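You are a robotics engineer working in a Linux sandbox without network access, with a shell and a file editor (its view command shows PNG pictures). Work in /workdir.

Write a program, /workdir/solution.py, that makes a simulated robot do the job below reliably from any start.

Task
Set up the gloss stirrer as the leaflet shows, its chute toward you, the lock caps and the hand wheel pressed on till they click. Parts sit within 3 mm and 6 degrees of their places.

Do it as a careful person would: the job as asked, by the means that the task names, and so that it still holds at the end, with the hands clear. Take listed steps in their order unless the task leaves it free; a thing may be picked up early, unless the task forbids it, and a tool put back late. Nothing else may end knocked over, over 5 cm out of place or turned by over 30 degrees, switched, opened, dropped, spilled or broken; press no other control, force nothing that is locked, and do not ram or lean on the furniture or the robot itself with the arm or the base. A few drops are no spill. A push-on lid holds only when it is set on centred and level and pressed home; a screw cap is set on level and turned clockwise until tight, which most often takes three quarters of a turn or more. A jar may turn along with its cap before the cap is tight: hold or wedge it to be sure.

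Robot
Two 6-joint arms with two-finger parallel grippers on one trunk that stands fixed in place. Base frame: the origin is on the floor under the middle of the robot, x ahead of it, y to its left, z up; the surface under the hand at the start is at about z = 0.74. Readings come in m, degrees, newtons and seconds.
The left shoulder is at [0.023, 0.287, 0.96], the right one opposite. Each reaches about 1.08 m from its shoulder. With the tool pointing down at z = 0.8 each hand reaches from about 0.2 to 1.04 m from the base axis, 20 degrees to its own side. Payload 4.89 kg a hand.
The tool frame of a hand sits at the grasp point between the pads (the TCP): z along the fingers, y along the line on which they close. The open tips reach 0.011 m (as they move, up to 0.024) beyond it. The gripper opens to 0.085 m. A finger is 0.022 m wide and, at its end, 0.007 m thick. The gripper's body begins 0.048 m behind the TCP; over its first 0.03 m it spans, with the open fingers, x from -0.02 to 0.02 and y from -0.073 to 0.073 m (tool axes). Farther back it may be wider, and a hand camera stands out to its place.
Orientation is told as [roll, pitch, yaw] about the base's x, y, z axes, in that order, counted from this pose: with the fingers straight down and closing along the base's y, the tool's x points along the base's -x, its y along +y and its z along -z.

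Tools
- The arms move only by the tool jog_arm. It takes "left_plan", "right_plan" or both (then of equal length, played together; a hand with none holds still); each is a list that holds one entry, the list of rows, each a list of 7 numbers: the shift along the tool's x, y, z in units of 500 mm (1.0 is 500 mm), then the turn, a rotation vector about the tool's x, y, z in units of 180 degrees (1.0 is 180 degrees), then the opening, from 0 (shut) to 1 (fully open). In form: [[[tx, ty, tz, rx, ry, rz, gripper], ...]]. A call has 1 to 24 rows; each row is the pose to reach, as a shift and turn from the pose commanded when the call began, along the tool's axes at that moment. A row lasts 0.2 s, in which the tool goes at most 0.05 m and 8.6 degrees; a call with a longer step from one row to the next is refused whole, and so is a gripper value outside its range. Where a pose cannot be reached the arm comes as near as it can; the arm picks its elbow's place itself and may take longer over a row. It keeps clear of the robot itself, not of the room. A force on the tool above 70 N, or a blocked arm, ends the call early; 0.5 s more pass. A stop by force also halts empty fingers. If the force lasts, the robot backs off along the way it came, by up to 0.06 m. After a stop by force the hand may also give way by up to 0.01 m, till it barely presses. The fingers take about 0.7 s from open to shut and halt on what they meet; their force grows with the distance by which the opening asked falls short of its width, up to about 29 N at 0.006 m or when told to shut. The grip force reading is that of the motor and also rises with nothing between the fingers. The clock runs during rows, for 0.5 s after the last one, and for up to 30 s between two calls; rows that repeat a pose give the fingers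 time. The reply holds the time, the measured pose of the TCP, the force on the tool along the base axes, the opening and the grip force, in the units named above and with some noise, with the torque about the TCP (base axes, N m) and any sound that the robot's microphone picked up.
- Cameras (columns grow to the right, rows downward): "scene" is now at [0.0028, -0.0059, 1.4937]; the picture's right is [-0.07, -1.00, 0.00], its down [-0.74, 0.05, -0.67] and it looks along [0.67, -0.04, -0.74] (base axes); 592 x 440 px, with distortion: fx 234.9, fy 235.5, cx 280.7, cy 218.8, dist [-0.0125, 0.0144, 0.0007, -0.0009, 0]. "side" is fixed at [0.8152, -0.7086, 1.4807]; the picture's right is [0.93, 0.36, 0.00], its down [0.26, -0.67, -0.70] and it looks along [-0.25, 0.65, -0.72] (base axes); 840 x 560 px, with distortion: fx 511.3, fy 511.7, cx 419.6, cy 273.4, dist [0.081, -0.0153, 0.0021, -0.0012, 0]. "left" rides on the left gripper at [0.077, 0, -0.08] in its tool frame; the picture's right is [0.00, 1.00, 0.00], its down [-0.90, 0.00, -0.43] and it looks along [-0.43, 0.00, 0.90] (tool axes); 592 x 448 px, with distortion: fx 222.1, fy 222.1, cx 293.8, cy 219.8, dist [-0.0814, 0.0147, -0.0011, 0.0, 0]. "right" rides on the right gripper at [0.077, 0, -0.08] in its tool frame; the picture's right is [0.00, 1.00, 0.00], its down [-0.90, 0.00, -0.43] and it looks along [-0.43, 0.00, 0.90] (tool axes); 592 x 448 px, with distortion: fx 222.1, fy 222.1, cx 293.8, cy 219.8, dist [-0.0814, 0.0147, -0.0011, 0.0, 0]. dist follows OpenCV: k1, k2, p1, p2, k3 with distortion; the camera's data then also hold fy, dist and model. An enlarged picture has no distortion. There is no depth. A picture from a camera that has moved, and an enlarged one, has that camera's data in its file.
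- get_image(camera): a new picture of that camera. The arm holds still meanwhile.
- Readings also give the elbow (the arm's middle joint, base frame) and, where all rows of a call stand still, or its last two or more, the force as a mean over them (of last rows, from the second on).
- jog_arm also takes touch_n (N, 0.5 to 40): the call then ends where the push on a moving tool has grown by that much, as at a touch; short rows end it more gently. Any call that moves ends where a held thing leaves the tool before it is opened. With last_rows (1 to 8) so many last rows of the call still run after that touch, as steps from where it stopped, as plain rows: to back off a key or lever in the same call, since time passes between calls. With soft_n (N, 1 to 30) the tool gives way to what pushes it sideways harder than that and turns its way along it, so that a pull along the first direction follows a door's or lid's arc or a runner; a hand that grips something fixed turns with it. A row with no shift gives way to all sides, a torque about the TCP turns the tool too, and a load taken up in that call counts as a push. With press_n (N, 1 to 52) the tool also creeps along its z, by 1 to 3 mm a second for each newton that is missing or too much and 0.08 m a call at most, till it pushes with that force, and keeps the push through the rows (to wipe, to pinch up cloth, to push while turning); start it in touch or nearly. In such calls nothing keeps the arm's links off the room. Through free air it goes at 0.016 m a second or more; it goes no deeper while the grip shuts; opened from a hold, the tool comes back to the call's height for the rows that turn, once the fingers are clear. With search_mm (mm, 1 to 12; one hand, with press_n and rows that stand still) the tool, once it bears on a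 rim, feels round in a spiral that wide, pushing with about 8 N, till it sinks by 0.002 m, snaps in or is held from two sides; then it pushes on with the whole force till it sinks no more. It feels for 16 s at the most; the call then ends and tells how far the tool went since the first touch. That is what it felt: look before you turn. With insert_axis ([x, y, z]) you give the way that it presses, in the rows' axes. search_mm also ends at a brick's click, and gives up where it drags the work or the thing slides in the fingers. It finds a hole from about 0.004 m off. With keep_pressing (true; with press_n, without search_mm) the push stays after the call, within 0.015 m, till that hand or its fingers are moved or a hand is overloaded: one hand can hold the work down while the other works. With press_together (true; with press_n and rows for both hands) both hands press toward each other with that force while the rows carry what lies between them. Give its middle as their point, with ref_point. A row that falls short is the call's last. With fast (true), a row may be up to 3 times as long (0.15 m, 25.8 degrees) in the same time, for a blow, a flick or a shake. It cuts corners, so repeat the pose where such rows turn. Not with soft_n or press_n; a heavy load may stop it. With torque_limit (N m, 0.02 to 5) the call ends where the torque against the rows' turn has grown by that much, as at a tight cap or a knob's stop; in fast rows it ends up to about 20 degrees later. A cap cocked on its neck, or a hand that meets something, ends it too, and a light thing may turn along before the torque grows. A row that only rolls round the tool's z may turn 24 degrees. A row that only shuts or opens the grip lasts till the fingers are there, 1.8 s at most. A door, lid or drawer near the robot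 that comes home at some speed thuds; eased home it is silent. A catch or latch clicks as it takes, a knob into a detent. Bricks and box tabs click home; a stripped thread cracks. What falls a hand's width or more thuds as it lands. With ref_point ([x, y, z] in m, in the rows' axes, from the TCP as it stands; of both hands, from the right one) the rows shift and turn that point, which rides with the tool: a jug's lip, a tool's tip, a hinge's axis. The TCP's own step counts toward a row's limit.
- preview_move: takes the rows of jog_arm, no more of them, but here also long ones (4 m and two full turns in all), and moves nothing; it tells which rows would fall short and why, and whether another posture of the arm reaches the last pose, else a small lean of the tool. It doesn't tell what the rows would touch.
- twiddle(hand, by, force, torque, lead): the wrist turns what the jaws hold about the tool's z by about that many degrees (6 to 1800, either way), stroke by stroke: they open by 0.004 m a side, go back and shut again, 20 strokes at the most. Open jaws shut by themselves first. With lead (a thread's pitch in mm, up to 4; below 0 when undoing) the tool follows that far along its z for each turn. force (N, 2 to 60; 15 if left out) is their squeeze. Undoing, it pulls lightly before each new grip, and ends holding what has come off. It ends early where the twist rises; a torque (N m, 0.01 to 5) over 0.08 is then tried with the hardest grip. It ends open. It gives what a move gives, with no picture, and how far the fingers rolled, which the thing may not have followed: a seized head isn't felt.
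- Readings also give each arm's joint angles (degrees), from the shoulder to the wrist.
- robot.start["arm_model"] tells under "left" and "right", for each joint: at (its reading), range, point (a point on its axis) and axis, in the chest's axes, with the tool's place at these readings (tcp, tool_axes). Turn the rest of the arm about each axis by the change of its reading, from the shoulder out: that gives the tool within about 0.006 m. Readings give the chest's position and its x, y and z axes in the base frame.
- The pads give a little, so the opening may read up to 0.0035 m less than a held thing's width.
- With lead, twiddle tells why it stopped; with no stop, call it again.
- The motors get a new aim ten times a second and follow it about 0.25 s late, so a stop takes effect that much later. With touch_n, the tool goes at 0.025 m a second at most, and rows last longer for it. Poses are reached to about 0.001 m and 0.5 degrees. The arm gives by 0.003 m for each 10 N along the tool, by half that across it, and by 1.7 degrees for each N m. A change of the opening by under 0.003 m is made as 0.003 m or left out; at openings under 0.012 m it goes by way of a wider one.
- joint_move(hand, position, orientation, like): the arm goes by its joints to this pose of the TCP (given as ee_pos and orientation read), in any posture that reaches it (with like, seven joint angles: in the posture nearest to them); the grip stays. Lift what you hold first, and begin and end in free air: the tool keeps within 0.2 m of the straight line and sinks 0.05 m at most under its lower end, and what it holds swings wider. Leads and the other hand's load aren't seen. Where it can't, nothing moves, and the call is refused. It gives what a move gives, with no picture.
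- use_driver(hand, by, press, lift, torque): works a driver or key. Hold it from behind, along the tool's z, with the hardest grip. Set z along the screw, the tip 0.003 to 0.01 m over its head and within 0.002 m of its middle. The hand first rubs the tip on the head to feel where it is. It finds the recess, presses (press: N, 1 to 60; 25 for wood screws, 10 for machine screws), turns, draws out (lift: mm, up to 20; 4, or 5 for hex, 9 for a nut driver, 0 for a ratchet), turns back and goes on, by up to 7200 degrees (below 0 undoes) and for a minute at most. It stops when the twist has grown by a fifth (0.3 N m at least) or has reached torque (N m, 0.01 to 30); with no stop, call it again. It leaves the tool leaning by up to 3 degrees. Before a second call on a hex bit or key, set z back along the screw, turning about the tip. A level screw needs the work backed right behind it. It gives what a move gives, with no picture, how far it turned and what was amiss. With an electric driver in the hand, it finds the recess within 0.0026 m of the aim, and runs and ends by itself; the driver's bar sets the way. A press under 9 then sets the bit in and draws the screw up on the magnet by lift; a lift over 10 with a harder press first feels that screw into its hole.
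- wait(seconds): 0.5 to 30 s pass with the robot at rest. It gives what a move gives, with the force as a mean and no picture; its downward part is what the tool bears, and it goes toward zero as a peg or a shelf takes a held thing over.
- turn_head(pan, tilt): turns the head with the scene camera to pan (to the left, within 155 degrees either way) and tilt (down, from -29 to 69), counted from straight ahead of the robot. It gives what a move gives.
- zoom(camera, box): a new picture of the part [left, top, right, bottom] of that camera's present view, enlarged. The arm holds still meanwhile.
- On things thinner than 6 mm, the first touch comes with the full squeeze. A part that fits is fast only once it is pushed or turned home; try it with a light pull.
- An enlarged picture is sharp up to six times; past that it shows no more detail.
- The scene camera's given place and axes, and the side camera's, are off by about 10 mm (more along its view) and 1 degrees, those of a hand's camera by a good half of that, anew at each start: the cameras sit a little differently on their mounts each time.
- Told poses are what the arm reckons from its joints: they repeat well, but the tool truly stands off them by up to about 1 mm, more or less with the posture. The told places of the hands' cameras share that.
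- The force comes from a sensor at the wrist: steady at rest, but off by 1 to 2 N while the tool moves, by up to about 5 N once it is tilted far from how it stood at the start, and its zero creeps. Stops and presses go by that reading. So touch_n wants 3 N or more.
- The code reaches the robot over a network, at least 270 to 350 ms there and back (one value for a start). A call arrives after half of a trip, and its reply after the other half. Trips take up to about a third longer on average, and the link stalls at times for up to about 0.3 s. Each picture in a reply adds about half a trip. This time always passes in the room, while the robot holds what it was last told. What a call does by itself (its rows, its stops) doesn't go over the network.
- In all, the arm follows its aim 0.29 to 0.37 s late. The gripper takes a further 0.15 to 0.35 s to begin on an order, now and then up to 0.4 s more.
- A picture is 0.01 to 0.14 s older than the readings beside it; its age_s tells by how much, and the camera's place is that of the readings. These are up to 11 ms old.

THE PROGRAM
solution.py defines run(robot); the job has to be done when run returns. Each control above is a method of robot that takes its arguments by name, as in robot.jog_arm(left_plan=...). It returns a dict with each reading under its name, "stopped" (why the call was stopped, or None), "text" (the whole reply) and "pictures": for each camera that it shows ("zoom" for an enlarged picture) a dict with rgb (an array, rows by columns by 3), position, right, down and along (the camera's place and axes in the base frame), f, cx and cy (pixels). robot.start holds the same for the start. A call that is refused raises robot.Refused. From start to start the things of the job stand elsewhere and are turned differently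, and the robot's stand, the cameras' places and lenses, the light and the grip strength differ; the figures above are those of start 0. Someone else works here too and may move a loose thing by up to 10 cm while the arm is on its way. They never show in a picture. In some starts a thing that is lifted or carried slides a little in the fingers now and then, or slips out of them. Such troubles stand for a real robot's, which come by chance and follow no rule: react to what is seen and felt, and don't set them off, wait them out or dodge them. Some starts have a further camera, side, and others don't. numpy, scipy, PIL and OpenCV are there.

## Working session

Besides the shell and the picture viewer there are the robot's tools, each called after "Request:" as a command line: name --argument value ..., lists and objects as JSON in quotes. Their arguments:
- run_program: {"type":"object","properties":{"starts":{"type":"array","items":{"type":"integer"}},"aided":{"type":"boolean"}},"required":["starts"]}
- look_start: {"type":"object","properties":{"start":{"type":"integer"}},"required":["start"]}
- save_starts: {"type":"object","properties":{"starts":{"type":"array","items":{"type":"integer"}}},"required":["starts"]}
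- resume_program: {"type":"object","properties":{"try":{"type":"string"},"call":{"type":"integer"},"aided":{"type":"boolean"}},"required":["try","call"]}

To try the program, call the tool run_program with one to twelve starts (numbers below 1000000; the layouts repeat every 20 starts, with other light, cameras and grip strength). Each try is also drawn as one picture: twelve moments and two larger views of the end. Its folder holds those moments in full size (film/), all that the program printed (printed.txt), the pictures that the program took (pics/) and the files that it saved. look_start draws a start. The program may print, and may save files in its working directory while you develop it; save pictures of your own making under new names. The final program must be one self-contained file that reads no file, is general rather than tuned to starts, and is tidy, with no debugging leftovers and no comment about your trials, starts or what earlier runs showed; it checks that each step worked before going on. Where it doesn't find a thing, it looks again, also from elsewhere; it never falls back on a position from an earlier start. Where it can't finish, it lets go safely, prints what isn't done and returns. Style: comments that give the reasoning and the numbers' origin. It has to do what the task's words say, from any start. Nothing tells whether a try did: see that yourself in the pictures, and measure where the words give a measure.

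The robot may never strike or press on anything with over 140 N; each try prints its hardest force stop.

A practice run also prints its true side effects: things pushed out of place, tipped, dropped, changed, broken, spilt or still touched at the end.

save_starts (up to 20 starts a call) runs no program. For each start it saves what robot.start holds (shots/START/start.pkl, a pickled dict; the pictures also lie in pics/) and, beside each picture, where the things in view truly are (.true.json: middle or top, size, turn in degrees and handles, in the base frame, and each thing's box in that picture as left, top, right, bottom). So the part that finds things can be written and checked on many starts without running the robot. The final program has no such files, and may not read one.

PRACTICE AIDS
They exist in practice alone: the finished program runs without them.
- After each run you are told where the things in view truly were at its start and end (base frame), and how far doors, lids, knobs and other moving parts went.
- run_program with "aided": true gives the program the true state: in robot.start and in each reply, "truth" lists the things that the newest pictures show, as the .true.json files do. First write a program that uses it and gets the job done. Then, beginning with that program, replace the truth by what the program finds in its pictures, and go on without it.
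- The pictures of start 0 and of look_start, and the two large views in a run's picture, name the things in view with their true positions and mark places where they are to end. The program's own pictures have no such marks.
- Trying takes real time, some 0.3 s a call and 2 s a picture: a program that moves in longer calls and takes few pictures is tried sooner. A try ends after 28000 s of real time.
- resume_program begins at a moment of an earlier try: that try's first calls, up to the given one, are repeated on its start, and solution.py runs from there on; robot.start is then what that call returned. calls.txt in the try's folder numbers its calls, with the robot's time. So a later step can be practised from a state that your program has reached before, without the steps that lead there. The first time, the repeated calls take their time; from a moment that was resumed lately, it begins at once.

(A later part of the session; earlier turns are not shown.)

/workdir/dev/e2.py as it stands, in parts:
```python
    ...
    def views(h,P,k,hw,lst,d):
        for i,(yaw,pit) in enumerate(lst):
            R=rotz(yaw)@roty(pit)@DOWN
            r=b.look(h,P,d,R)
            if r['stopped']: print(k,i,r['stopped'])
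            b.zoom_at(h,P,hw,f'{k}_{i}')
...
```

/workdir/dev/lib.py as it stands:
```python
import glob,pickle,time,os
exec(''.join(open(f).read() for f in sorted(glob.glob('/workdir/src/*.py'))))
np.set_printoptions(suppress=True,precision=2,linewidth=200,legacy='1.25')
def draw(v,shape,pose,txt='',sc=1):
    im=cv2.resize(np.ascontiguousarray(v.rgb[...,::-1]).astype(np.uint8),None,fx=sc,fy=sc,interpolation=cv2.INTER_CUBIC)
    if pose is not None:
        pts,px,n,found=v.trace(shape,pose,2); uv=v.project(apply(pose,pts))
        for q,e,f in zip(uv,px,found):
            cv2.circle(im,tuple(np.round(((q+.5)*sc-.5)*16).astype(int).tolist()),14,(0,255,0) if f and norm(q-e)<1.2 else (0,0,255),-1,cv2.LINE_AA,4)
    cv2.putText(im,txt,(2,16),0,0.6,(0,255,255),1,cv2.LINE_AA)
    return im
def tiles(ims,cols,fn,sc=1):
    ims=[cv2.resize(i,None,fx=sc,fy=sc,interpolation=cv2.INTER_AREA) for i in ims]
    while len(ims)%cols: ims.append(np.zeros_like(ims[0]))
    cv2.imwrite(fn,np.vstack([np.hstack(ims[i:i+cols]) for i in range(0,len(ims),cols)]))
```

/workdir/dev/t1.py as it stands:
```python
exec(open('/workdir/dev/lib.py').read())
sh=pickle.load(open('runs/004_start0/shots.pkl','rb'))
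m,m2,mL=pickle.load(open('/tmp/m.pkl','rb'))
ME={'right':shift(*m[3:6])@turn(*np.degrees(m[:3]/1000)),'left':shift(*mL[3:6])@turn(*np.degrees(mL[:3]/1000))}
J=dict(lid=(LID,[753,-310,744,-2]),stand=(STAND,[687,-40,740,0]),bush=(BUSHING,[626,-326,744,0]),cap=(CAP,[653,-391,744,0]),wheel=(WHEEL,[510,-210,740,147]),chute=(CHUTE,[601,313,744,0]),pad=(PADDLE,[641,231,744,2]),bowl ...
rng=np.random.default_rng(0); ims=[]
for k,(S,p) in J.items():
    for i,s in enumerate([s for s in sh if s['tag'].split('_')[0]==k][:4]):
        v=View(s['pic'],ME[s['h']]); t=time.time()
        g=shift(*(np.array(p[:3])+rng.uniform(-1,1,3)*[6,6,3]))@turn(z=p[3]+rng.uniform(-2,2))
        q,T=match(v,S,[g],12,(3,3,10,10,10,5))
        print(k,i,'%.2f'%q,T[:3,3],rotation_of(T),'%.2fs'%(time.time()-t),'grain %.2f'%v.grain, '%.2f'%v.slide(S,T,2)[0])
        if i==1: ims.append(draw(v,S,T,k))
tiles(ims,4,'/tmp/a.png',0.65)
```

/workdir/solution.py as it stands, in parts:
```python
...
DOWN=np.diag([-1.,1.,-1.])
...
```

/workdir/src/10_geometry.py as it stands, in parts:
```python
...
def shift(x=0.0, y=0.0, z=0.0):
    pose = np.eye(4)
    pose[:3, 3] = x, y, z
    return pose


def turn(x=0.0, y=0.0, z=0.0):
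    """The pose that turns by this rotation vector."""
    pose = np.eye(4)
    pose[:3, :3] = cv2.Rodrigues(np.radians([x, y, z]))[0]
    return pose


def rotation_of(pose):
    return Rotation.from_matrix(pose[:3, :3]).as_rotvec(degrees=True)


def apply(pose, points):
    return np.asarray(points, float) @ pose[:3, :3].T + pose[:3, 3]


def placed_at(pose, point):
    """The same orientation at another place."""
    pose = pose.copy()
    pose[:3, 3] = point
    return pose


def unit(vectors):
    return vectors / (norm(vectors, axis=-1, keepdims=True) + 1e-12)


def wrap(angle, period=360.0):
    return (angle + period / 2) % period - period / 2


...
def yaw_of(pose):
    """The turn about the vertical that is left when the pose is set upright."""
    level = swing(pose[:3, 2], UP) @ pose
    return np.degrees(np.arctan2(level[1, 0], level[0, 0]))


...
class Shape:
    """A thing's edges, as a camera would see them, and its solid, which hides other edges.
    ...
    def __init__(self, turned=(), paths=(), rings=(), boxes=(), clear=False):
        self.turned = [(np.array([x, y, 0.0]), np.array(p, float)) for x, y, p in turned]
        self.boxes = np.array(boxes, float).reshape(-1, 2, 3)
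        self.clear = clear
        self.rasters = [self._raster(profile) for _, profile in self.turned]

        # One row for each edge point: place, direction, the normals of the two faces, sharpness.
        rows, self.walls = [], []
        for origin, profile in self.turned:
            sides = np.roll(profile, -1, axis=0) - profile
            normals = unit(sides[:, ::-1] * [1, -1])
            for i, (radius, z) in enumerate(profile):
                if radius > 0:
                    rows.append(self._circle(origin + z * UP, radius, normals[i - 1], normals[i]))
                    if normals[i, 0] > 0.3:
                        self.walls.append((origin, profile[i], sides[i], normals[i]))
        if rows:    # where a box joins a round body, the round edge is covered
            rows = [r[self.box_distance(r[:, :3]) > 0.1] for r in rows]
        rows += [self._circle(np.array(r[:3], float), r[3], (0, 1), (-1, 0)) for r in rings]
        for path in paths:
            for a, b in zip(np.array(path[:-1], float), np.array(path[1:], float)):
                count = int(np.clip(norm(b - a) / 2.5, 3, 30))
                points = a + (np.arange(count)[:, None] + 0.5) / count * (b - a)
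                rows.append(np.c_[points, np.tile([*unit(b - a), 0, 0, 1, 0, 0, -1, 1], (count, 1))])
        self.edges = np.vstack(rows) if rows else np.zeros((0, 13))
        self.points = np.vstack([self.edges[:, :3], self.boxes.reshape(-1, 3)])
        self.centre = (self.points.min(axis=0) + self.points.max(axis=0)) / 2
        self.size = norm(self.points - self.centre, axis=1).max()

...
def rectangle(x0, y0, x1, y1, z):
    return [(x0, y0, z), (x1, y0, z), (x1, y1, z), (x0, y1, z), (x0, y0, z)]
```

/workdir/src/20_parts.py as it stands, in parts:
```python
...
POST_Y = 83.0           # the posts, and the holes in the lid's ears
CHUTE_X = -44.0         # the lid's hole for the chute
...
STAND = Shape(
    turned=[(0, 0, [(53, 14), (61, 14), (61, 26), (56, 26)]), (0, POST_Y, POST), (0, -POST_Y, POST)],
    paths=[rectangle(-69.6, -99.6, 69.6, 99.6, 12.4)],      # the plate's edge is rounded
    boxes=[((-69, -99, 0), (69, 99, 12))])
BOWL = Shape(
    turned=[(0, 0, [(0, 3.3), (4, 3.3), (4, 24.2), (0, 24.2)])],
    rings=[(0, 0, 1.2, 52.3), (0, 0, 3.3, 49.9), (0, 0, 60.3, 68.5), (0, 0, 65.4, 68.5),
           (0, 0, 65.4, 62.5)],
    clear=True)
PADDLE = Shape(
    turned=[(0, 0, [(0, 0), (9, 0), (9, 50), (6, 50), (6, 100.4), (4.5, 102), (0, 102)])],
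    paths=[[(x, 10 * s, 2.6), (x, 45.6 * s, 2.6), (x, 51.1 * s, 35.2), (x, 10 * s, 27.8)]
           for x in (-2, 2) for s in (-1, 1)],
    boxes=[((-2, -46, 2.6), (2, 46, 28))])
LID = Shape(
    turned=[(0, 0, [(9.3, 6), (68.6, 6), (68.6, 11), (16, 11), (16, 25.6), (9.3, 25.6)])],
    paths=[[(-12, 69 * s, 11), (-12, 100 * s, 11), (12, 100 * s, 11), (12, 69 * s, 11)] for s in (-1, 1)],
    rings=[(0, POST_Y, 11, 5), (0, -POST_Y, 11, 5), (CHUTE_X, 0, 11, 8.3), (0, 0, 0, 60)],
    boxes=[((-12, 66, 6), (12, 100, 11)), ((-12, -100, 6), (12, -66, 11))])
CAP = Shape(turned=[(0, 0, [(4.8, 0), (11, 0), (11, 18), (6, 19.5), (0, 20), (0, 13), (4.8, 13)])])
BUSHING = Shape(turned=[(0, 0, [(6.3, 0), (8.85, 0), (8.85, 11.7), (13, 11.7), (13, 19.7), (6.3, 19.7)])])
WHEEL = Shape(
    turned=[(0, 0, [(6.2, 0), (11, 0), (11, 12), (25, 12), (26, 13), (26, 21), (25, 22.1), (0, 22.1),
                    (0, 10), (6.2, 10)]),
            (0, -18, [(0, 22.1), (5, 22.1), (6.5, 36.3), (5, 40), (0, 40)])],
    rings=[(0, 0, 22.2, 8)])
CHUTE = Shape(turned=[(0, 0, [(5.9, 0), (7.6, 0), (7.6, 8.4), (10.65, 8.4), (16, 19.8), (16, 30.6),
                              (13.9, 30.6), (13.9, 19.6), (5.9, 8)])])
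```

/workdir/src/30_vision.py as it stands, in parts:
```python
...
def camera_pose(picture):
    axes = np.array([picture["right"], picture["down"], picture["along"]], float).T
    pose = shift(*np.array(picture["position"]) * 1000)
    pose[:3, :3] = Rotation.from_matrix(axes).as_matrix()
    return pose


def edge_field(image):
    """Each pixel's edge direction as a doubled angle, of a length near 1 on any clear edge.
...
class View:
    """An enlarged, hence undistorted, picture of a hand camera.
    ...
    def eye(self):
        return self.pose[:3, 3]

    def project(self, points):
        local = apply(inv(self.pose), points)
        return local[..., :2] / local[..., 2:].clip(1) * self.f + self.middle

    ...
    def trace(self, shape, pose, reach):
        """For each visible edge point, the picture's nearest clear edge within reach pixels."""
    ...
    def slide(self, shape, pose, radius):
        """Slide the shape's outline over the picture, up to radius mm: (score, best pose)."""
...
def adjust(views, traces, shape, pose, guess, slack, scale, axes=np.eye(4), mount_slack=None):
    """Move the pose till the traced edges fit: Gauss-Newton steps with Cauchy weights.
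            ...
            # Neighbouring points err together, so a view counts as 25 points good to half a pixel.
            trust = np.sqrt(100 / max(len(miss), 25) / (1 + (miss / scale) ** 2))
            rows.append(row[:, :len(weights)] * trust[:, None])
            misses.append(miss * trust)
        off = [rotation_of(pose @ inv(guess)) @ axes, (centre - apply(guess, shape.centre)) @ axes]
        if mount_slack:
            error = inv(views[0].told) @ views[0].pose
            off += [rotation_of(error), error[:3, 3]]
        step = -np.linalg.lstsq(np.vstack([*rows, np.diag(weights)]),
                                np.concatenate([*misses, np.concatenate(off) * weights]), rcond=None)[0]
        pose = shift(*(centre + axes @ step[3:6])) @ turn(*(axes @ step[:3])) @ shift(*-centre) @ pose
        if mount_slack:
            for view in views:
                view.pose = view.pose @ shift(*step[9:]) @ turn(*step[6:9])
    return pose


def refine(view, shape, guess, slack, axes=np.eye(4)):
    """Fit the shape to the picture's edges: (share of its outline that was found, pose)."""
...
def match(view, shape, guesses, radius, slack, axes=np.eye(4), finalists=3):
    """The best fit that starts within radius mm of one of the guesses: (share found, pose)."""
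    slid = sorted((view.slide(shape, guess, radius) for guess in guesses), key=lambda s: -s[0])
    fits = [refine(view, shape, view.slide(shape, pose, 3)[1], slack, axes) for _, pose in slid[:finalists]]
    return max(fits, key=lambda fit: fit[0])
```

View /tmp/a.png

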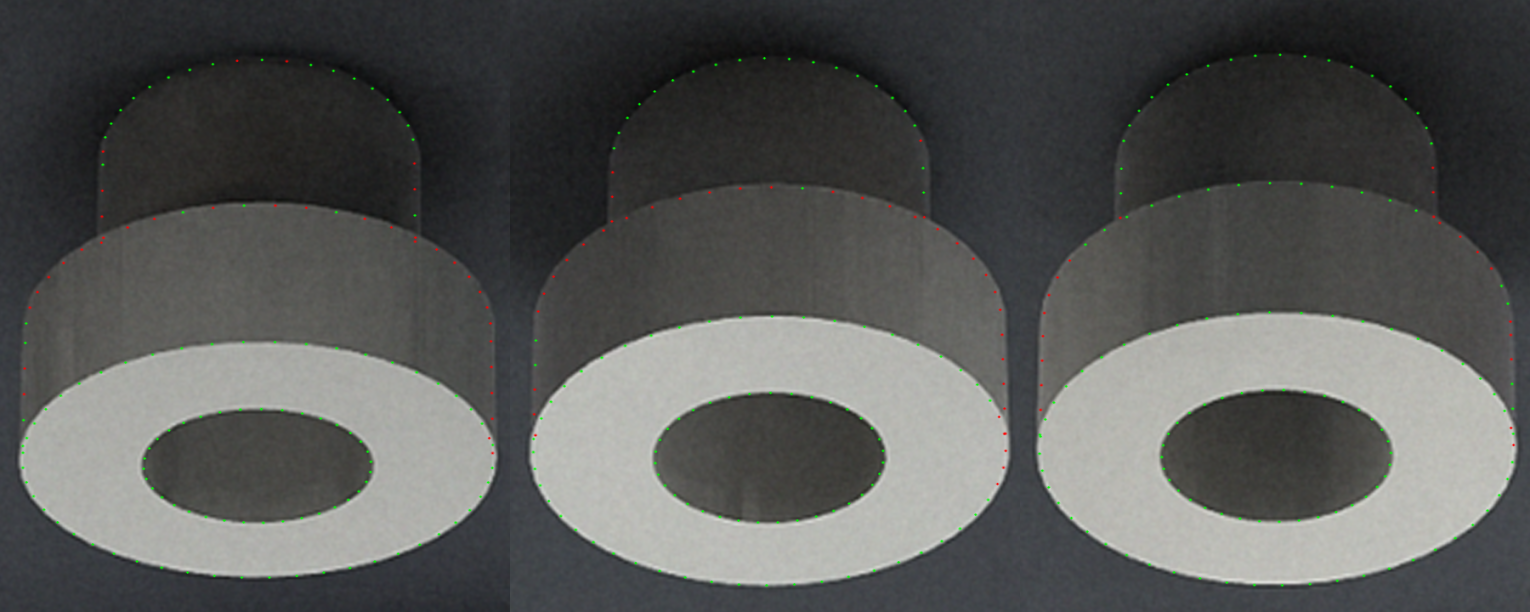

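```bash
cd /workdir; python3 - <<'EOF'
s=open('src/30_vision.py').read()
s=s.replace('''        step = -np.linalg.lstsq(np.vstack([*rows, np.diag(weights)]),
                                np.concatenate([*misses, np.concatenate(off) * weights]), rcond=None)[0]
''','''        # A round thing's spin about its own axis cannot be seen, so it is left as it is.
        spin = np.r_[100 * shape.round * pose[:3, 2] @ axes, np.zeros(len(weights) - 3)]
        step = -np.linalg.lstsq(np.vstack([*rows, np.diag(weights), spin]),
                                np.r_[np.concatenate(misses), np.concatenate(off) * weights, 0], rcond=None)[0]
''')
s=s.replace('''    slid = sorted((view.slide(shape, guess, radius) for guess in guesses), key=lambda s: -s[0])
    fits = [refine(view, shape, view.slide(shape, pose, 3)[1], slack, axes) for _, pose in slid[:finalists]]
    return max(fits, key=lambda fit: fit[0])
''','''    slid = sorted((view.slide(shape, guess, radius) for guess in guesses), key=lambda s: -s[0])
    fits = []
    for _, pose in slid[:finalists]:
        # Try it nearer and farther too, in steps that change its outline by about 1 mm.
        ray = apply(pose, shape.centre) - view.eye
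        count = int(2 * slack[5] * shape.size / norm(ray))
        tries = [view.slide(shape, shift(*(k * ray / shape.size)) @ pose, 3) for k in range(-count, count + 1)]
        fits.append(refine(view, shape, max(tries, key=lambda s: s[0])[1], slack, axes))
    return max(fits, key=lambda fit: fit[0])
''')
open('src/30_vision.py','w').write(s)
s=open('src/10_geometry.py').read()
s=s.replace('''        self.clear = clear
''','''        self.clear = clear
        self.round = not paths and not any(x or y for x, y, *_ in [*turned, *rings])
''')
open('src/10_geometry.py','w').write(s)
EOF
python3 dev/t1.py
```

```text
lid 0 0.98 [ 752.96 -309.74  743.24] [-0.04  0.13 -2.27] 0.12s grain 0.90 0.90
lid 1 0.92 [ 753.17 -309.71  742.67] [ 0.32  0.26 -2.22] 0.13s grain 0.89 0.81
lid 2 0.90 [ 753.23 -309.84  743.57] [ 0.02  0.4  -2.24] 0.12s grain 0.98 0.76
lid 3 0.95 [ 753.2  -309.64  743.45] [ 0.08  0.12 -2.29] 0.12s grain 0.94 0.87
stand 0 0.93 [686.43 -40.79 739.76] [-0.08  0.18 -0.6 ] 0.23s grain 1.03 0.53
stand 1 0.92 [686.07 -40.67 739.24] [ 0.23  0.19 -0.58] 0.27s grain 1.03 0.51
stand 2 0.57 [686.22 -41.64 740.51] [0.43 1.44 0.56] 0.24s grain 1.04 0.47
stand 3 0.90 [686.66 -40.65 739.77] [-0.04  0.15 -0.61] 0.25s grain 0.98 0.63
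bush 0 0.98 [ 625.97 -325.67  744.63] [ 0.05 -0.32 -0.76] 0.03s grain 0.82 0.96
bush 1 0.86 [ 625.11 -325.99  744.04] [ 0.45  0.22 -0.57] 0.03s grain 0.84 0.89
bush 2 0.85 [ 625.26 -326.44  744.67] [ 0.23  0.51 -0.65] 0.03s grain 0.84 0.88
bush 3 0.84 [ 625.8  -325.57  743.94] [ 0.14 -0.13  0.49] 0.03s grain 0.86 0.89
cap 0 0.82 [ 652.94 -391.65  744.19] [ 0.03 -0.02 -1.04] 0.02s grain 0.89 0.73
cap 1 0.90 [ 653.22 -391.94  743.01] [ 0.47  0.23 -1.4 ] 0.03s grain 0.90 0.90
cap 2 0.90 [ 652.9  -391.34  743.67] [ 0.31  0.46 -1.79] 0.03s grain 0.87 0.90
cap 3 0.92 [ 653.19 -392.28  743.12] [ 0.26 -0.02  0.32] 0.03s grain 0.85 0.86
wheel 0 0.94 [ 510.22 -210.54  739.82] [  0.05   0.11 146.78] 0.05s grain 0.88 0.82
wheel 1 0.87 [ 510.21 -210.72  739.28] [  0.33  -0.49 147.02] 0.05s grain 0.91 0.58
wheel 2 0.85 [ 509.76 -210.37  740.17] [  0.73  -0.03 146.93] 0.06s grain 0.91 0.64
wheel 3 0.84 [ 510.35 -210.63  739.5 ] [ -0.05  -0.3  146.98] 0.06s grain 0.91 0.65
chute 0 0.84 [600.95 313.35 743.87] [0.03 0.01 1.14] 0.04s grain 0.76 0.73
chute 1 0.89 [600.65 313.22 743.82] [0.06 0.04 1.73] 0.04s grain 0.75 0.66
chute 2 0.90 [600.92 313.12 744.2 ] [0.08 0.09 1.87] 0.04s grain 0.80 0.70
chute 3 0.91 [601.14 313.23 743.44] [-0.07  0.2   1.83] 0.04s grain 0.86 0.68
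pad 0 0.94 [641.09 230.71 742.2 ] [-0.02  0.08  2.17] 0.06s grain 0.79 0.57
pad 1 0.89 [641.26 230.75 743.28] [-0.08 -0.18  1.93] 0.07s grain 0.85 0.50
pad 2 0.91 [641.11 231.02 743.4 ] [0.14 0.07 2.13] 0.06s grain 0.89 0.48
pad 3 0.92 [641.1  230.84 743.08] [-0.03  0.08  2.18] 0.06s grain 0.89 0.38
bowl 0 0.86 [774.64 276.35 743.5 ] [-0.   -0.14  0.05] 0.05s grain 0.80 0.74
bowl 1 0.63 [774.49 275.64 743.44] [ 0.04  0.09 -1.73] 0.05s grain 0.82 0.40
bowl 2 0.51 [774.5  276.04 745.55] [ 0.64 -0.13  0.25] 0.05s grain 0.82 0.47
bowl 3 0.75 [774.55 275.79 743.34] [ 0.01  0.11 -1.1 ] 0.05s grain 0.85 0.43
```

```bash
cd /workdir; cat > dev/t3.py <<'EOF'
exec(open('/workdir/dev/lib.py').read())
sh=pickle.load(open('runs/004_start0/shots.pkl','rb'))
m,m2,mL=pickle.load(open('/tmp/m.pkl','rb'))
ME=shift(*mL[3:6])@turn(*np.degrees(mL[:3]/1000))
ims=[]
for s,g in zip([s for s in sh if s['tag'][:4]=='fing'],(85.3,51.1,25.2,0)):
    v=View(s['pic'],ME); T=shift(*s['p']*1000); T[:3,:3]=s['R']
    e=24-57*(1-np.sqrt(1-((g/2-5.5)/57)**2))
    im=(255*(v.rgb[...,::-1]/255)**0.6).astype(np.uint8).copy()
    for sg in(1,-1):
        for (x,y0,y1,z0,z1),col in zip([(11,0,7,e-20,e),(11,0,14,e-38,e-20)],[(0,255,0),(0,255,255)]):
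            C=np.array([[a,sg*(g/2+b),c] for a in(-x,x) for b in(y0,y1) for c in(z0,z1)])
            uv=v.project(apply(T,C))
            for i in range(8):
                for j in range(i):
                    if bin(i^j).count('1')==1 and sg==1: cv2.line(im,tuple(uv[i].round().astype(int).tolist()),tuple(uv[j].round().astype(int).tolist()),col,1,cv2.LINE_AA)
    ims.append(im)
tiles(ims,2,'/tmp/a.png',1)
EOF
python3 dev/t3.py
```

```text
(no output)
```

View /tmp/a.png

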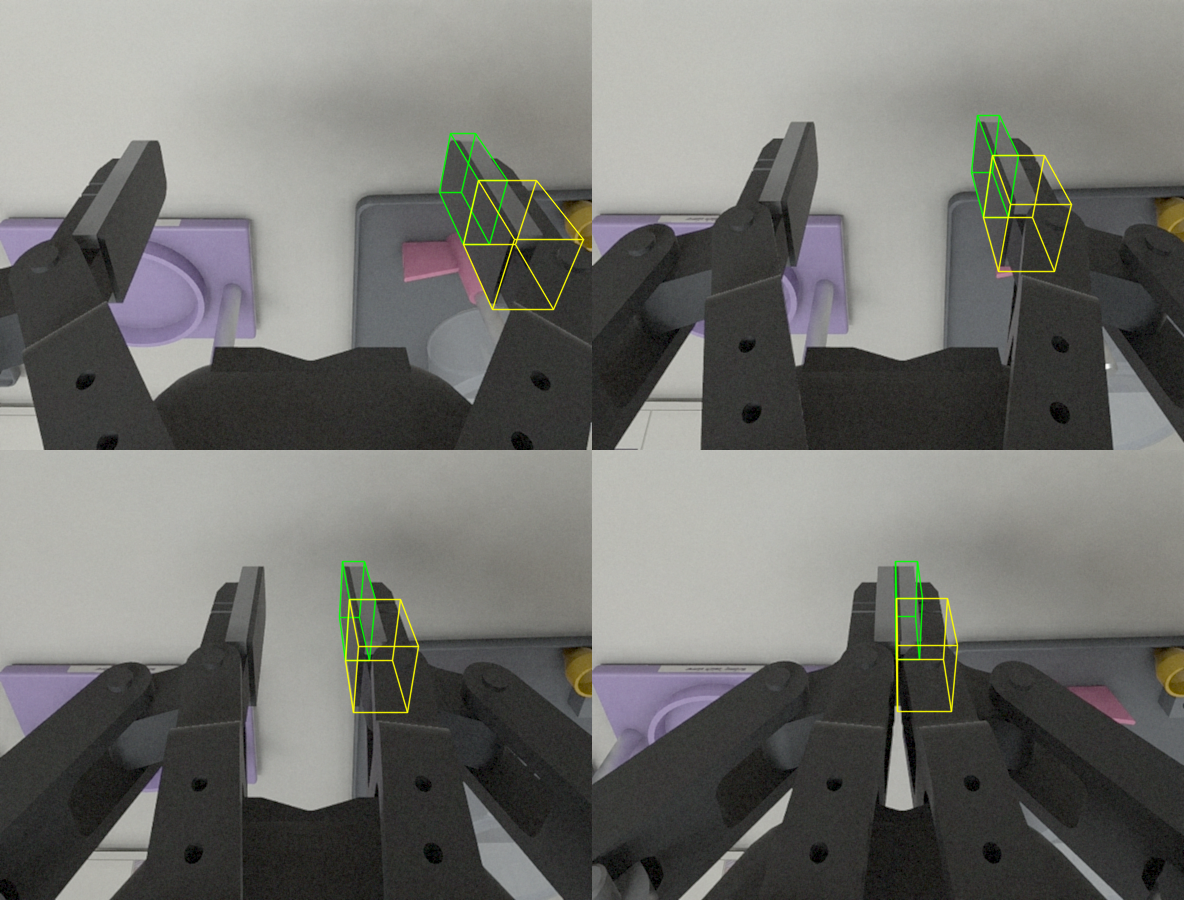

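View /workdir/runs/004_start0/film.png

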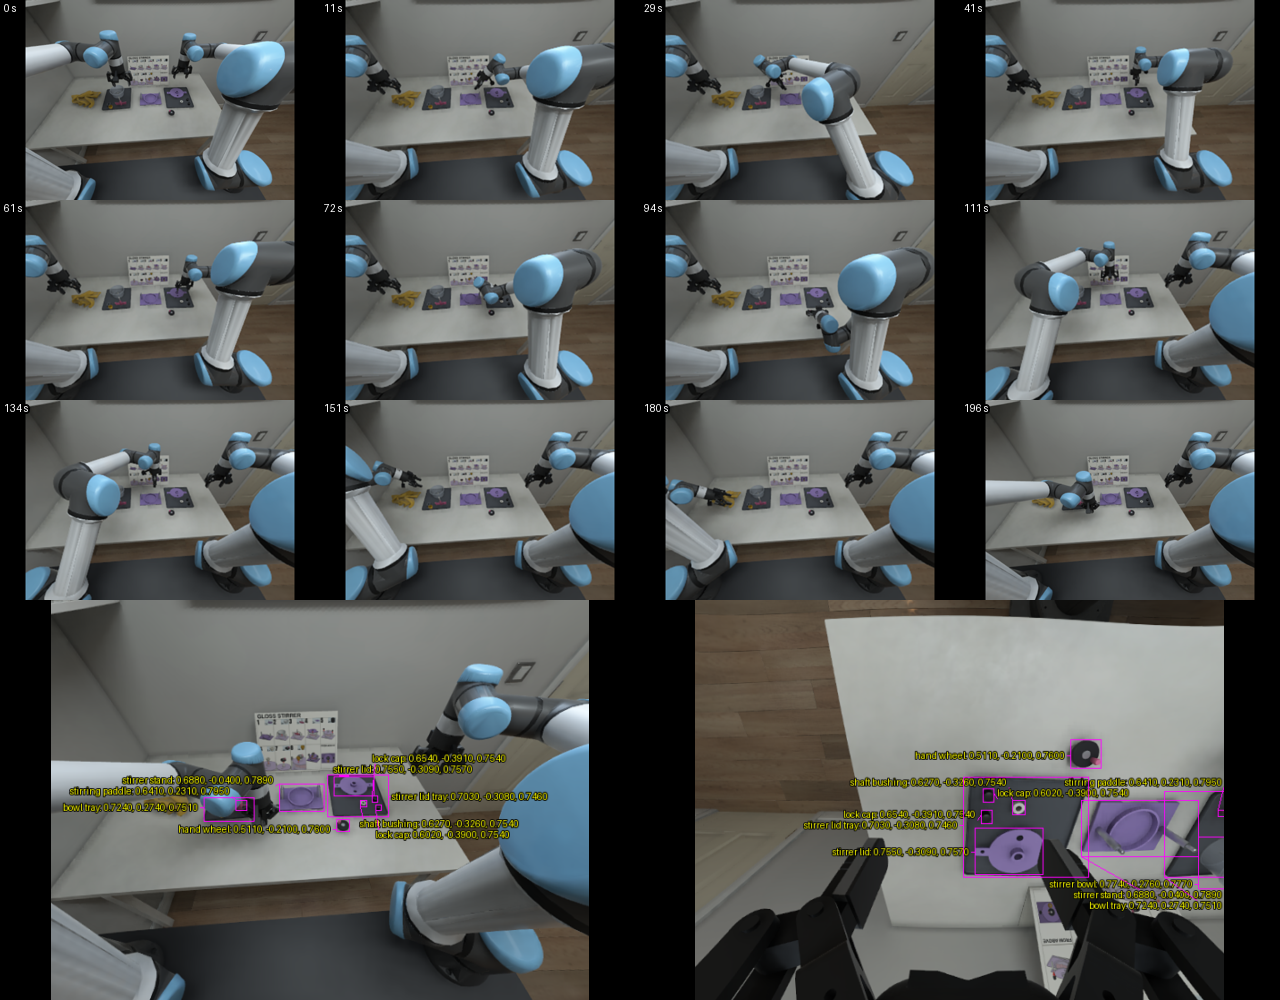

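```bash
cd /workdir; cat >> src/20_parts.py <<'EOF'

def tray_shape(holder):
    """A tray's raised rim; the bowl's tray also carries a block with a hole for the chute."""
    paths = [rectangle(-134, -124, 134, 124, 11)]
    if holder:
        paths.append(rectangle(-102, 63, -72, 93, 22))
    return Shape(paths=paths, rings=[(-87, 78, 22, 8.5)] if holder else [])


class Thing:
    """Something on the table: its shape, how to spot it, and where it was last seen.

    colour  the colour map in which it shows as a blob
    ring    (radius, height) of its plainest round edge
    period  the turn about its axis after which it looks the same (0 if it is round)
    rests   the tilts at which it can lie on a flat top
    """

    def __init__(self, name, shape, colour, ring, period=0, rests=(0,)):
        self.name, self.shape, self.colour, self.ring = name, shape, colour, ring
        self.period, self.rests = period, rests
        self.pose = None

    @property
    def centre(self):
        return apply(self.pose, self.shape.centre)

    @property
    def points(self):
        return apply(self.pose, self.shape.points)


class Part(Thing):
    """A thing that goes onto the stirrer.

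    mate, seat  it belongs at mate.pose @ seat
    entry       how far above its seat it can first touch
    width       its width where it is gripped, and band the heights between which it is that wide
    tips        the height on the part down to which the fingertips reach
    clicks      it has to be pressed on
    """

    def __init__(self, name, shape, mate, seat, entry, width, band, tips, clicks=False, **looks):
        super().__init__(name, shape, **looks)
        self.mate, self.seat, self.entry = mate, seat, entry
        self.width, self.band, self.tips, self.clicks = width, band, tips, clicks
        self.fitted = False


def make_kit():
    """The stand, and the parts in the order of the leaflet's steps 2 to 8."""
    stand = Thing("stand", STAND, "purple", (58, 26), period=180)
    # The bowl is wider than the gripper opens, so it is carried by the pin in its middle.
    bowl = Part("bowl", BOWL, stand, shift(z=14), entry=12, width=8, band=(4, 24), tips=6,
                colour=None, ring=(65.5, 65))
    paddle = Part("paddle", PADDLE, bowl, shift(z=3.3), entry=21, width=12, band=(50, 100), tips=72,
                  colour="pink", ring=(6, 101), period=180)
    lid = Part("lid", LID, stand, shift(z=74), entry=40, width=32, band=(11, 25.6), tips=12.5,
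               colour="purple", ring=(68.6, 11), period=360)
    caps = [Part(f"{side} lock cap", CAP, lid, shift(0, y, 11), entry=12, width=22, band=(0, 18), tips=4,
                 clicks=True, colour="black", ring=(11, 18), rests=(0, 90, 180))
            for side, y in (("left", POST_Y), ("right", -POST_Y))]
    bushing = Part("bushing", BUSHING, lid, shift(z=13.9), entry=32, width=26, band=(11.7, 19.7), tips=9,
                   colour="white", ring=(13, 19.7), rests=(0, 71, 90, 180))
    wheel = Part("hand wheel", WHEEL, lid, shift(z=35), entry=11, width=52, band=(12, 22), tips=8,
                 clicks=True, colour="black", ring=(25.5, 21.5), period=360)
    chute = Part("chute", CHUTE, lid, shift(CHUTE_X, 0, 2.6), entry=8.4, width=32, band=(19.8, 30.6), tips=17,
                 colour="yellow", ring=(15, 30.6), rests=(0, 68, 90, 180))
    return stand, [bowl, paddle, lid, *caps, bushing, wheel, chute]

EOF
cat >> src/30_vision.py <<'EOF'

def resting_poses(thing, centre, floor):
    """All the ways in which the thing can lie on a level floor with its middle over this point."""
    step = np.clip(np.degrees(4 / thing.shape.size), 2, 20)     # its far points move by 4 mm
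    poses = []
    for tilt in thing.rests:
        span = 360 if tilt % 180 else thing.period
        for yaw in np.arange(0, max(span, 1), step):
            pose = turn(z=yaw) @ turn(y=tilt)
            middle, lowest = apply(pose, thing.shape.centre), apply(pose, thing.shape.points)[:, 2].min()
            poses.append(shift(centre[0] - middle[0], centre[1] - middle[1], floor - lowest) @ pose)
    return poses


def colour_map(rgb, colour):
    """How much each pixel has of a colour, taking the picture's brighter half (the table) for white."""
    grey = rgb.mean(axis=2)
    r, g, b = np.moveaxis(rgb / np.median(rgb[grey >= np.median(grey)], axis=0), 2, 0)
    total = r + g + b + 0.15
    if colour in ("black", "white"):
        return np.log(total) * (1 if colour == "white" else -1)
    return ({"yellow": np.minimum(r, g) - b, "pink": np.minimum(r - g, 3 * (b - g)),
             "purple": np.minimum(b - g, 2 * (b - r))}[colour] / total).clip(0)


def likely_places(view, thing, floor, area, count=3):
    """Where in the area (x0, y0, x1, y1) the thing may be: by its round edge, and by its colour."""
    xs, ys = np.meshgrid(np.arange(area[0], area[2]), np.arange(area[1], area[3]))

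    def plan(image, z):     # the picture laid onto a level plane, 1 mm to the pixel
        pixels = view.project(np.dstack([xs, ys, np.full(xs.shape, z)])).astype(np.float32)
        inside = ((pixels > 0) & (pixels < np.array(view.rgb.shape[1::-1]))).all(axis=2)
        return cv2.remap(image, pixels, None, cv2.INTER_LINEAR, borderMode=cv2.BORDER_REPLICATE), inside

    radius, height = thing.ring
    picture, inside = plan(view.rgb, floor + height)
    field = edge_field(picture) * inside[..., None]
    dx, dy = np.meshgrid(*[np.arange(-int(radius) - 8, int(radius) + 9)] * 2)
    ring = np.exp(-0.5 * ((np.hypot(dx, dy) - radius) / (0.8 + radius / 30)) ** 2)
    doubled = 2 * np.arctan2(dy, dx)
    maps = [cv2.filter2D(field[..., 0], -1, ring * np.cos(doubled))
            + cv2.filter2D(field[..., 1], -1, ring * np.sin(doubled))]
    if thing.colour:
        picture, inside = plan(colour_map(view.smooth, thing.colour), floor + min(thing.shape.centre[2], 20))
        blurred = cv2.GaussianBlur(picture, (0, 0), 0.45 * min(thing.shape.size, 80))
        xx, xy, yy = (cv2.Sobel(blurred, -1, 2 - k, k, ksize=5) for k in range(3))
        maps.append((-(xx + yy) - np.hypot(xx - yy, 2 * xy)) * inside)      # falls off to all sides
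    places = []
    for response in maps:
        for _ in range(count):
            best = np.unravel_index(response.argmax(), response.shape)
            place = np.array([xs[best], ys[best]])
            response[np.hypot(xs - place[0], ys - place[1]) < thing.shape.size] = -np.inf
            if all(norm(place - other) > 8 for other in places):
                places.append(place)
    return places

EOF
cat > src/40_hand.py <<'EOF'

# ---------------------------------------------------------------- hands

class Trouble(Exception):
    """A step did not go as planned."""


FULL_OPENING = 85.0


def finger_reach(gap):
    """How far the tips stand beyond the TCP: they swing on 57 mm links, from 24 mm shut to 11 open."""
    return 24.0 - 57 + np.sqrt(57 ** 2 - (gap / 2 - 5.5) ** 2)


def hand_shape(gap, whole=False):
    """The gripper as boxes in the tool frame; whole adds the camera and the wrist."""
    tip, inner = finger_reach(gap), gap / 2
    boxes = [((-20, -73, -78), (20, 73, -48))]
    for half, outer, near, far in ((11, 7.5, 0, 12), (11, 14, 12, 34), (14, 30, 34, 46), (20, 46, 46, 72)):
        outer = min(inner + outer, 73)
        boxes += [((-half, inner, tip - far), (half, outer, tip - near)),
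                  ((-half, -outer, tip - far), (half, -inner, tip - near))]
    if whole:
        boxes += [((-42, -45, -260), (42, 45, -70)), ((40, -35, -125), (105, 35, -62))]
    return Shape(boxes=boxes)


class Hand:
    """One arm with its gripper and its camera."""

    def __init__(self, robot, side):
        self.robot, self.side = robot, side
        self.sign = 1 if side == "left" else -1
        self.read(robot.start)
        self.aim = self.tool            # our reckoning of the commanded pose, which the rows count from
        self.opening = FULL_OPENING
        self.lens = robot.start["pictures"][side]
        self.mount = inv(self.tool) @ camera_pose(self.lens)
        self.mount_error = np.eye(4)
        self.held = None                # the part in the fingers
        self.grip = None                # its pose in the tool frame
        self.heard_click = False

    def read(self, reply):
        roll, pitch, yaw = reply[self.side + "_orientation"]
        place = np.array(reply[self.side + "_ee_pos"]) * 1000
        self.tool = shift(*place) @ turn(z=yaw) @ turn(y=pitch) @ turn(x=roll) @ DOWN
        self.gap = reply[self.side + "_finger_gap"] * 1000

    def heading(self, point):
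        """The yaw at which the last joint is in mid-range with the tool here.

        The arm turns about a vertical axis at (60, +-420), and the tool runs 127 mm inside its plane.
        """
        x, y = point[0] - 60, point[1] - 420 * self.sign
        return np.degrees(np.arctan2(y, x) + self.sign * np.arcsin(127 / max(np.hypot(x, y), 127)))

    def path(self, start, goal, step):
        """Poses along the straight line, eased at both ends; the yaw never passes the wrist's stop."""
        ends = []
        for pose in (start, goal):
            middle = self.heading(pose[:3, 3])
            yaw = middle + wrap(yaw_of(pose @ DOWN) - middle)
            ends.append(np.r_[pose[:3, 3], yaw, rotation_of(turn(z=-yaw) @ pose @ DOWN)[:2]])
        change = ends[1] - ends[0]
        # Easing makes the longest row 1.5 times the mean one; a row may turn by 8.6 degrees.
        count = int(1.5 * max(norm(change[:3]) / step, norm(change[3:]) / 7.5)) + 1
        stations = [ends[0] + change * t * t * (3 - 2 * t) for t in np.arange(1, count + 1) / count]
        return [shift(*s[:3]) @ turn(z=s[3]) @ turn(*s[4:]) @ DOWN for s in stations]

    def play(self, poses, **options):
        """Run the poses as rows. Returns why the robot stopped early, or None."""
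        for first in range(0, len(poses), 20):
            batch = poses[first:first + 20]
            steps = [inv(self.aim) @ pose for pose in batch]
            rows = [np.r_[s[:3, 3] / 500, rotation_of(s) / 180, self.opening / FULL_OPENING].tolist()
                    for s in steps]
            reply = self.robot.jog_arm(**{self.side + "_plan": [rows]}, **options)
            self.read(reply)
            self.heard_click |= "click" in reply["text"]
            # The joints stick within about 0.7 mm of the aim. Beyond that the reckoning is out.
            miss = inv(batch[-1]) @ self.tool
            sound = norm(miss[:3, 3]) < 1.0 and norm(rotation_of(miss)) < 0.5 and not reply["stopped"]
            self.aim = batch[-1] if sound else self.tool
            if reply["stopped"]:
                return reply["stopped"]
        return None

    def move(self, *goals, step=45):
        """Go through free air, goal after goal."""
        poses = [self.aim]
        for goal in goals:
            poses += self.path(poses[-1], goal, step)
        stopped = self.play(poses[1:] + poses[-1:])
        if not stopped and self.aim is self.tool:
            stopped = self.play(self.path(self.aim, goals[-1], step) + [goals[-1]])
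        miss = inv(goals[-1]) @ self.tool
        if stopped or norm(miss[:3, 3]) > 4 or norm(rotation_of(miss)) > 3:
            raise Trouble(f"the {self.side} hand did not get where it should: {stopped or 'out of reach'}")

    def feel(self, goal, force=4.0, step=3.0):
        """Go slowly toward the goal till something is touched. Returns whether that happened."""
        count = int(norm(goal[:3, 3] - self.aim[:3, 3]) / step) + 1
        places = np.linspace(self.aim[:3, 3], goal[:3, 3], count + 1)[1:]
        return bool(self.play([placed_at(goal, place) for place in places], touch_n=force))

    def set_opening(self, opening):
        self.opening = float(np.clip(opening, 0, FULL_OPENING))
        self.play([self.aim] * 3)

    def camera_at(self, tool):
        return tool @ self.mount @ self.mount_error

    def look(self, point, radius, blockers=()):
        """An enlarged picture that shows this much around the point."""
        x, y, z = apply(inv(self.camera_at(self.tool)), point)
        lens, size = self.lens, np.array(self.lens["rgb"].shape[1::-1])
        flat = np.array([x, y]) / max(z, 1)
        bend = 1 + lens["dist"][0] * (flat @ flat) + lens["dist"][1] * (flat @ flat) ** 2
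        half = size / 2 * np.clip(lens["f"] * radius / max(z, 1) / (size[1] / 2), 1 / 6, 1)     # sharp to 6 times
        middle = np.clip(flat * bend * lens["f"] + [lens["cx"], lens["cy"]], half, size - half)
        reply = self.robot.zoom(camera=self.side, box=np.r_[middle - half, middle + half].tolist())
        view = View(reply["pictures"]["zoom"], self.mount_error, blockers)
        self.tool = view.told @ inv(self.mount)
        view.blockers.append((hand_shape(self.gap), self.tool))
        return view

EOF
cat > dev/e4.py <<'EOF'

def run(robot):
    # calibration + overview data
    T={t['name']:t for t in robot.start['truth']}
    S=np.array(T['stirrer stand']['centre'])*1000; S[2]=740
    H={s:Hand(robot,s) for s in('left','right')}
    data=[]
    for h in H.values(): h.move(shift(450,450*h.sign,1080)@DOWN)
    for h in H.values():
        c=S+[0,0,40]; views=[];traces=[]
        for yaw,pitch,dist in [(0,0,340),(0,-30,260),(70,-15,300),(0,12,260),(-70,-15,300)]:
            R=turn(z=yaw)@turn(y=pitch)@DOWN
            cam=h.camera_at(R); ray=R[:3,:3]@unit(np.array([-0.17,0,0.985]))
            h.move(placed_at(R,c-dist*ray-cam[:3,3]))
            v=h.look(c,100); data.append((h.side,'cal',v))
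            q,P=match(v,STAND,[shift(*S)],30,(2,2,3,10,10,10))
            print(h.side,'%.2f'%q,P[:3,3].round(1),rotation_of(P).round(2))
            if q>.6: views.append(v); traces.append(v.trace(STAND,P,2))
        P=shift(*S)
        for sc in(30,3,.7): P=adjust(views,traces,STAND,P,shift(*S),(.3,.3,10,50,50,50),sc,mount_slack=(1,1,1,10,10,10))
        h.mount_error=inv(views[0].told)@views[0].pose
        print('->',P[:3,3].round(2),rotation_of(P).round(2),'mount',h.mount_error[:3,3].round(2),rotation_of(h.mount_error).round(2),[round(float(np.median(abs(((v.project(apply(P,t[0]))-t[1])*t[2]).sum(1))[t[3]]))),2) for v,t in zip(views,traces)])
        c=S+[-30,290*h.sign,0]
        h.move(shift(c[0]+10,c[1],740+300)@DOWN)
        v=h.look(c,215); data.append((h.side,'over',v))
        h.move(shift(450,450*h.sign,1080)@DOWN)
    pickle.dump(([(s,k,dict(rgb=v.rgb.astype(np.uint8),f=v.f,cx=v.middle[0],cy=v.middle[1],position=v.told[:3,3]/1000,right=v.told[:3,0],down=v.told[:3,1],along=v.told[:3,2]),inv(v.told)@v.pose,v.blockers[-1][1]) for s,k,v in data],robot.start['truth']),open('data.pkl','wb'))
import pickle
EOF
cat src/*.py dev/e4.py > solution.py
```

```text
(no output)
```

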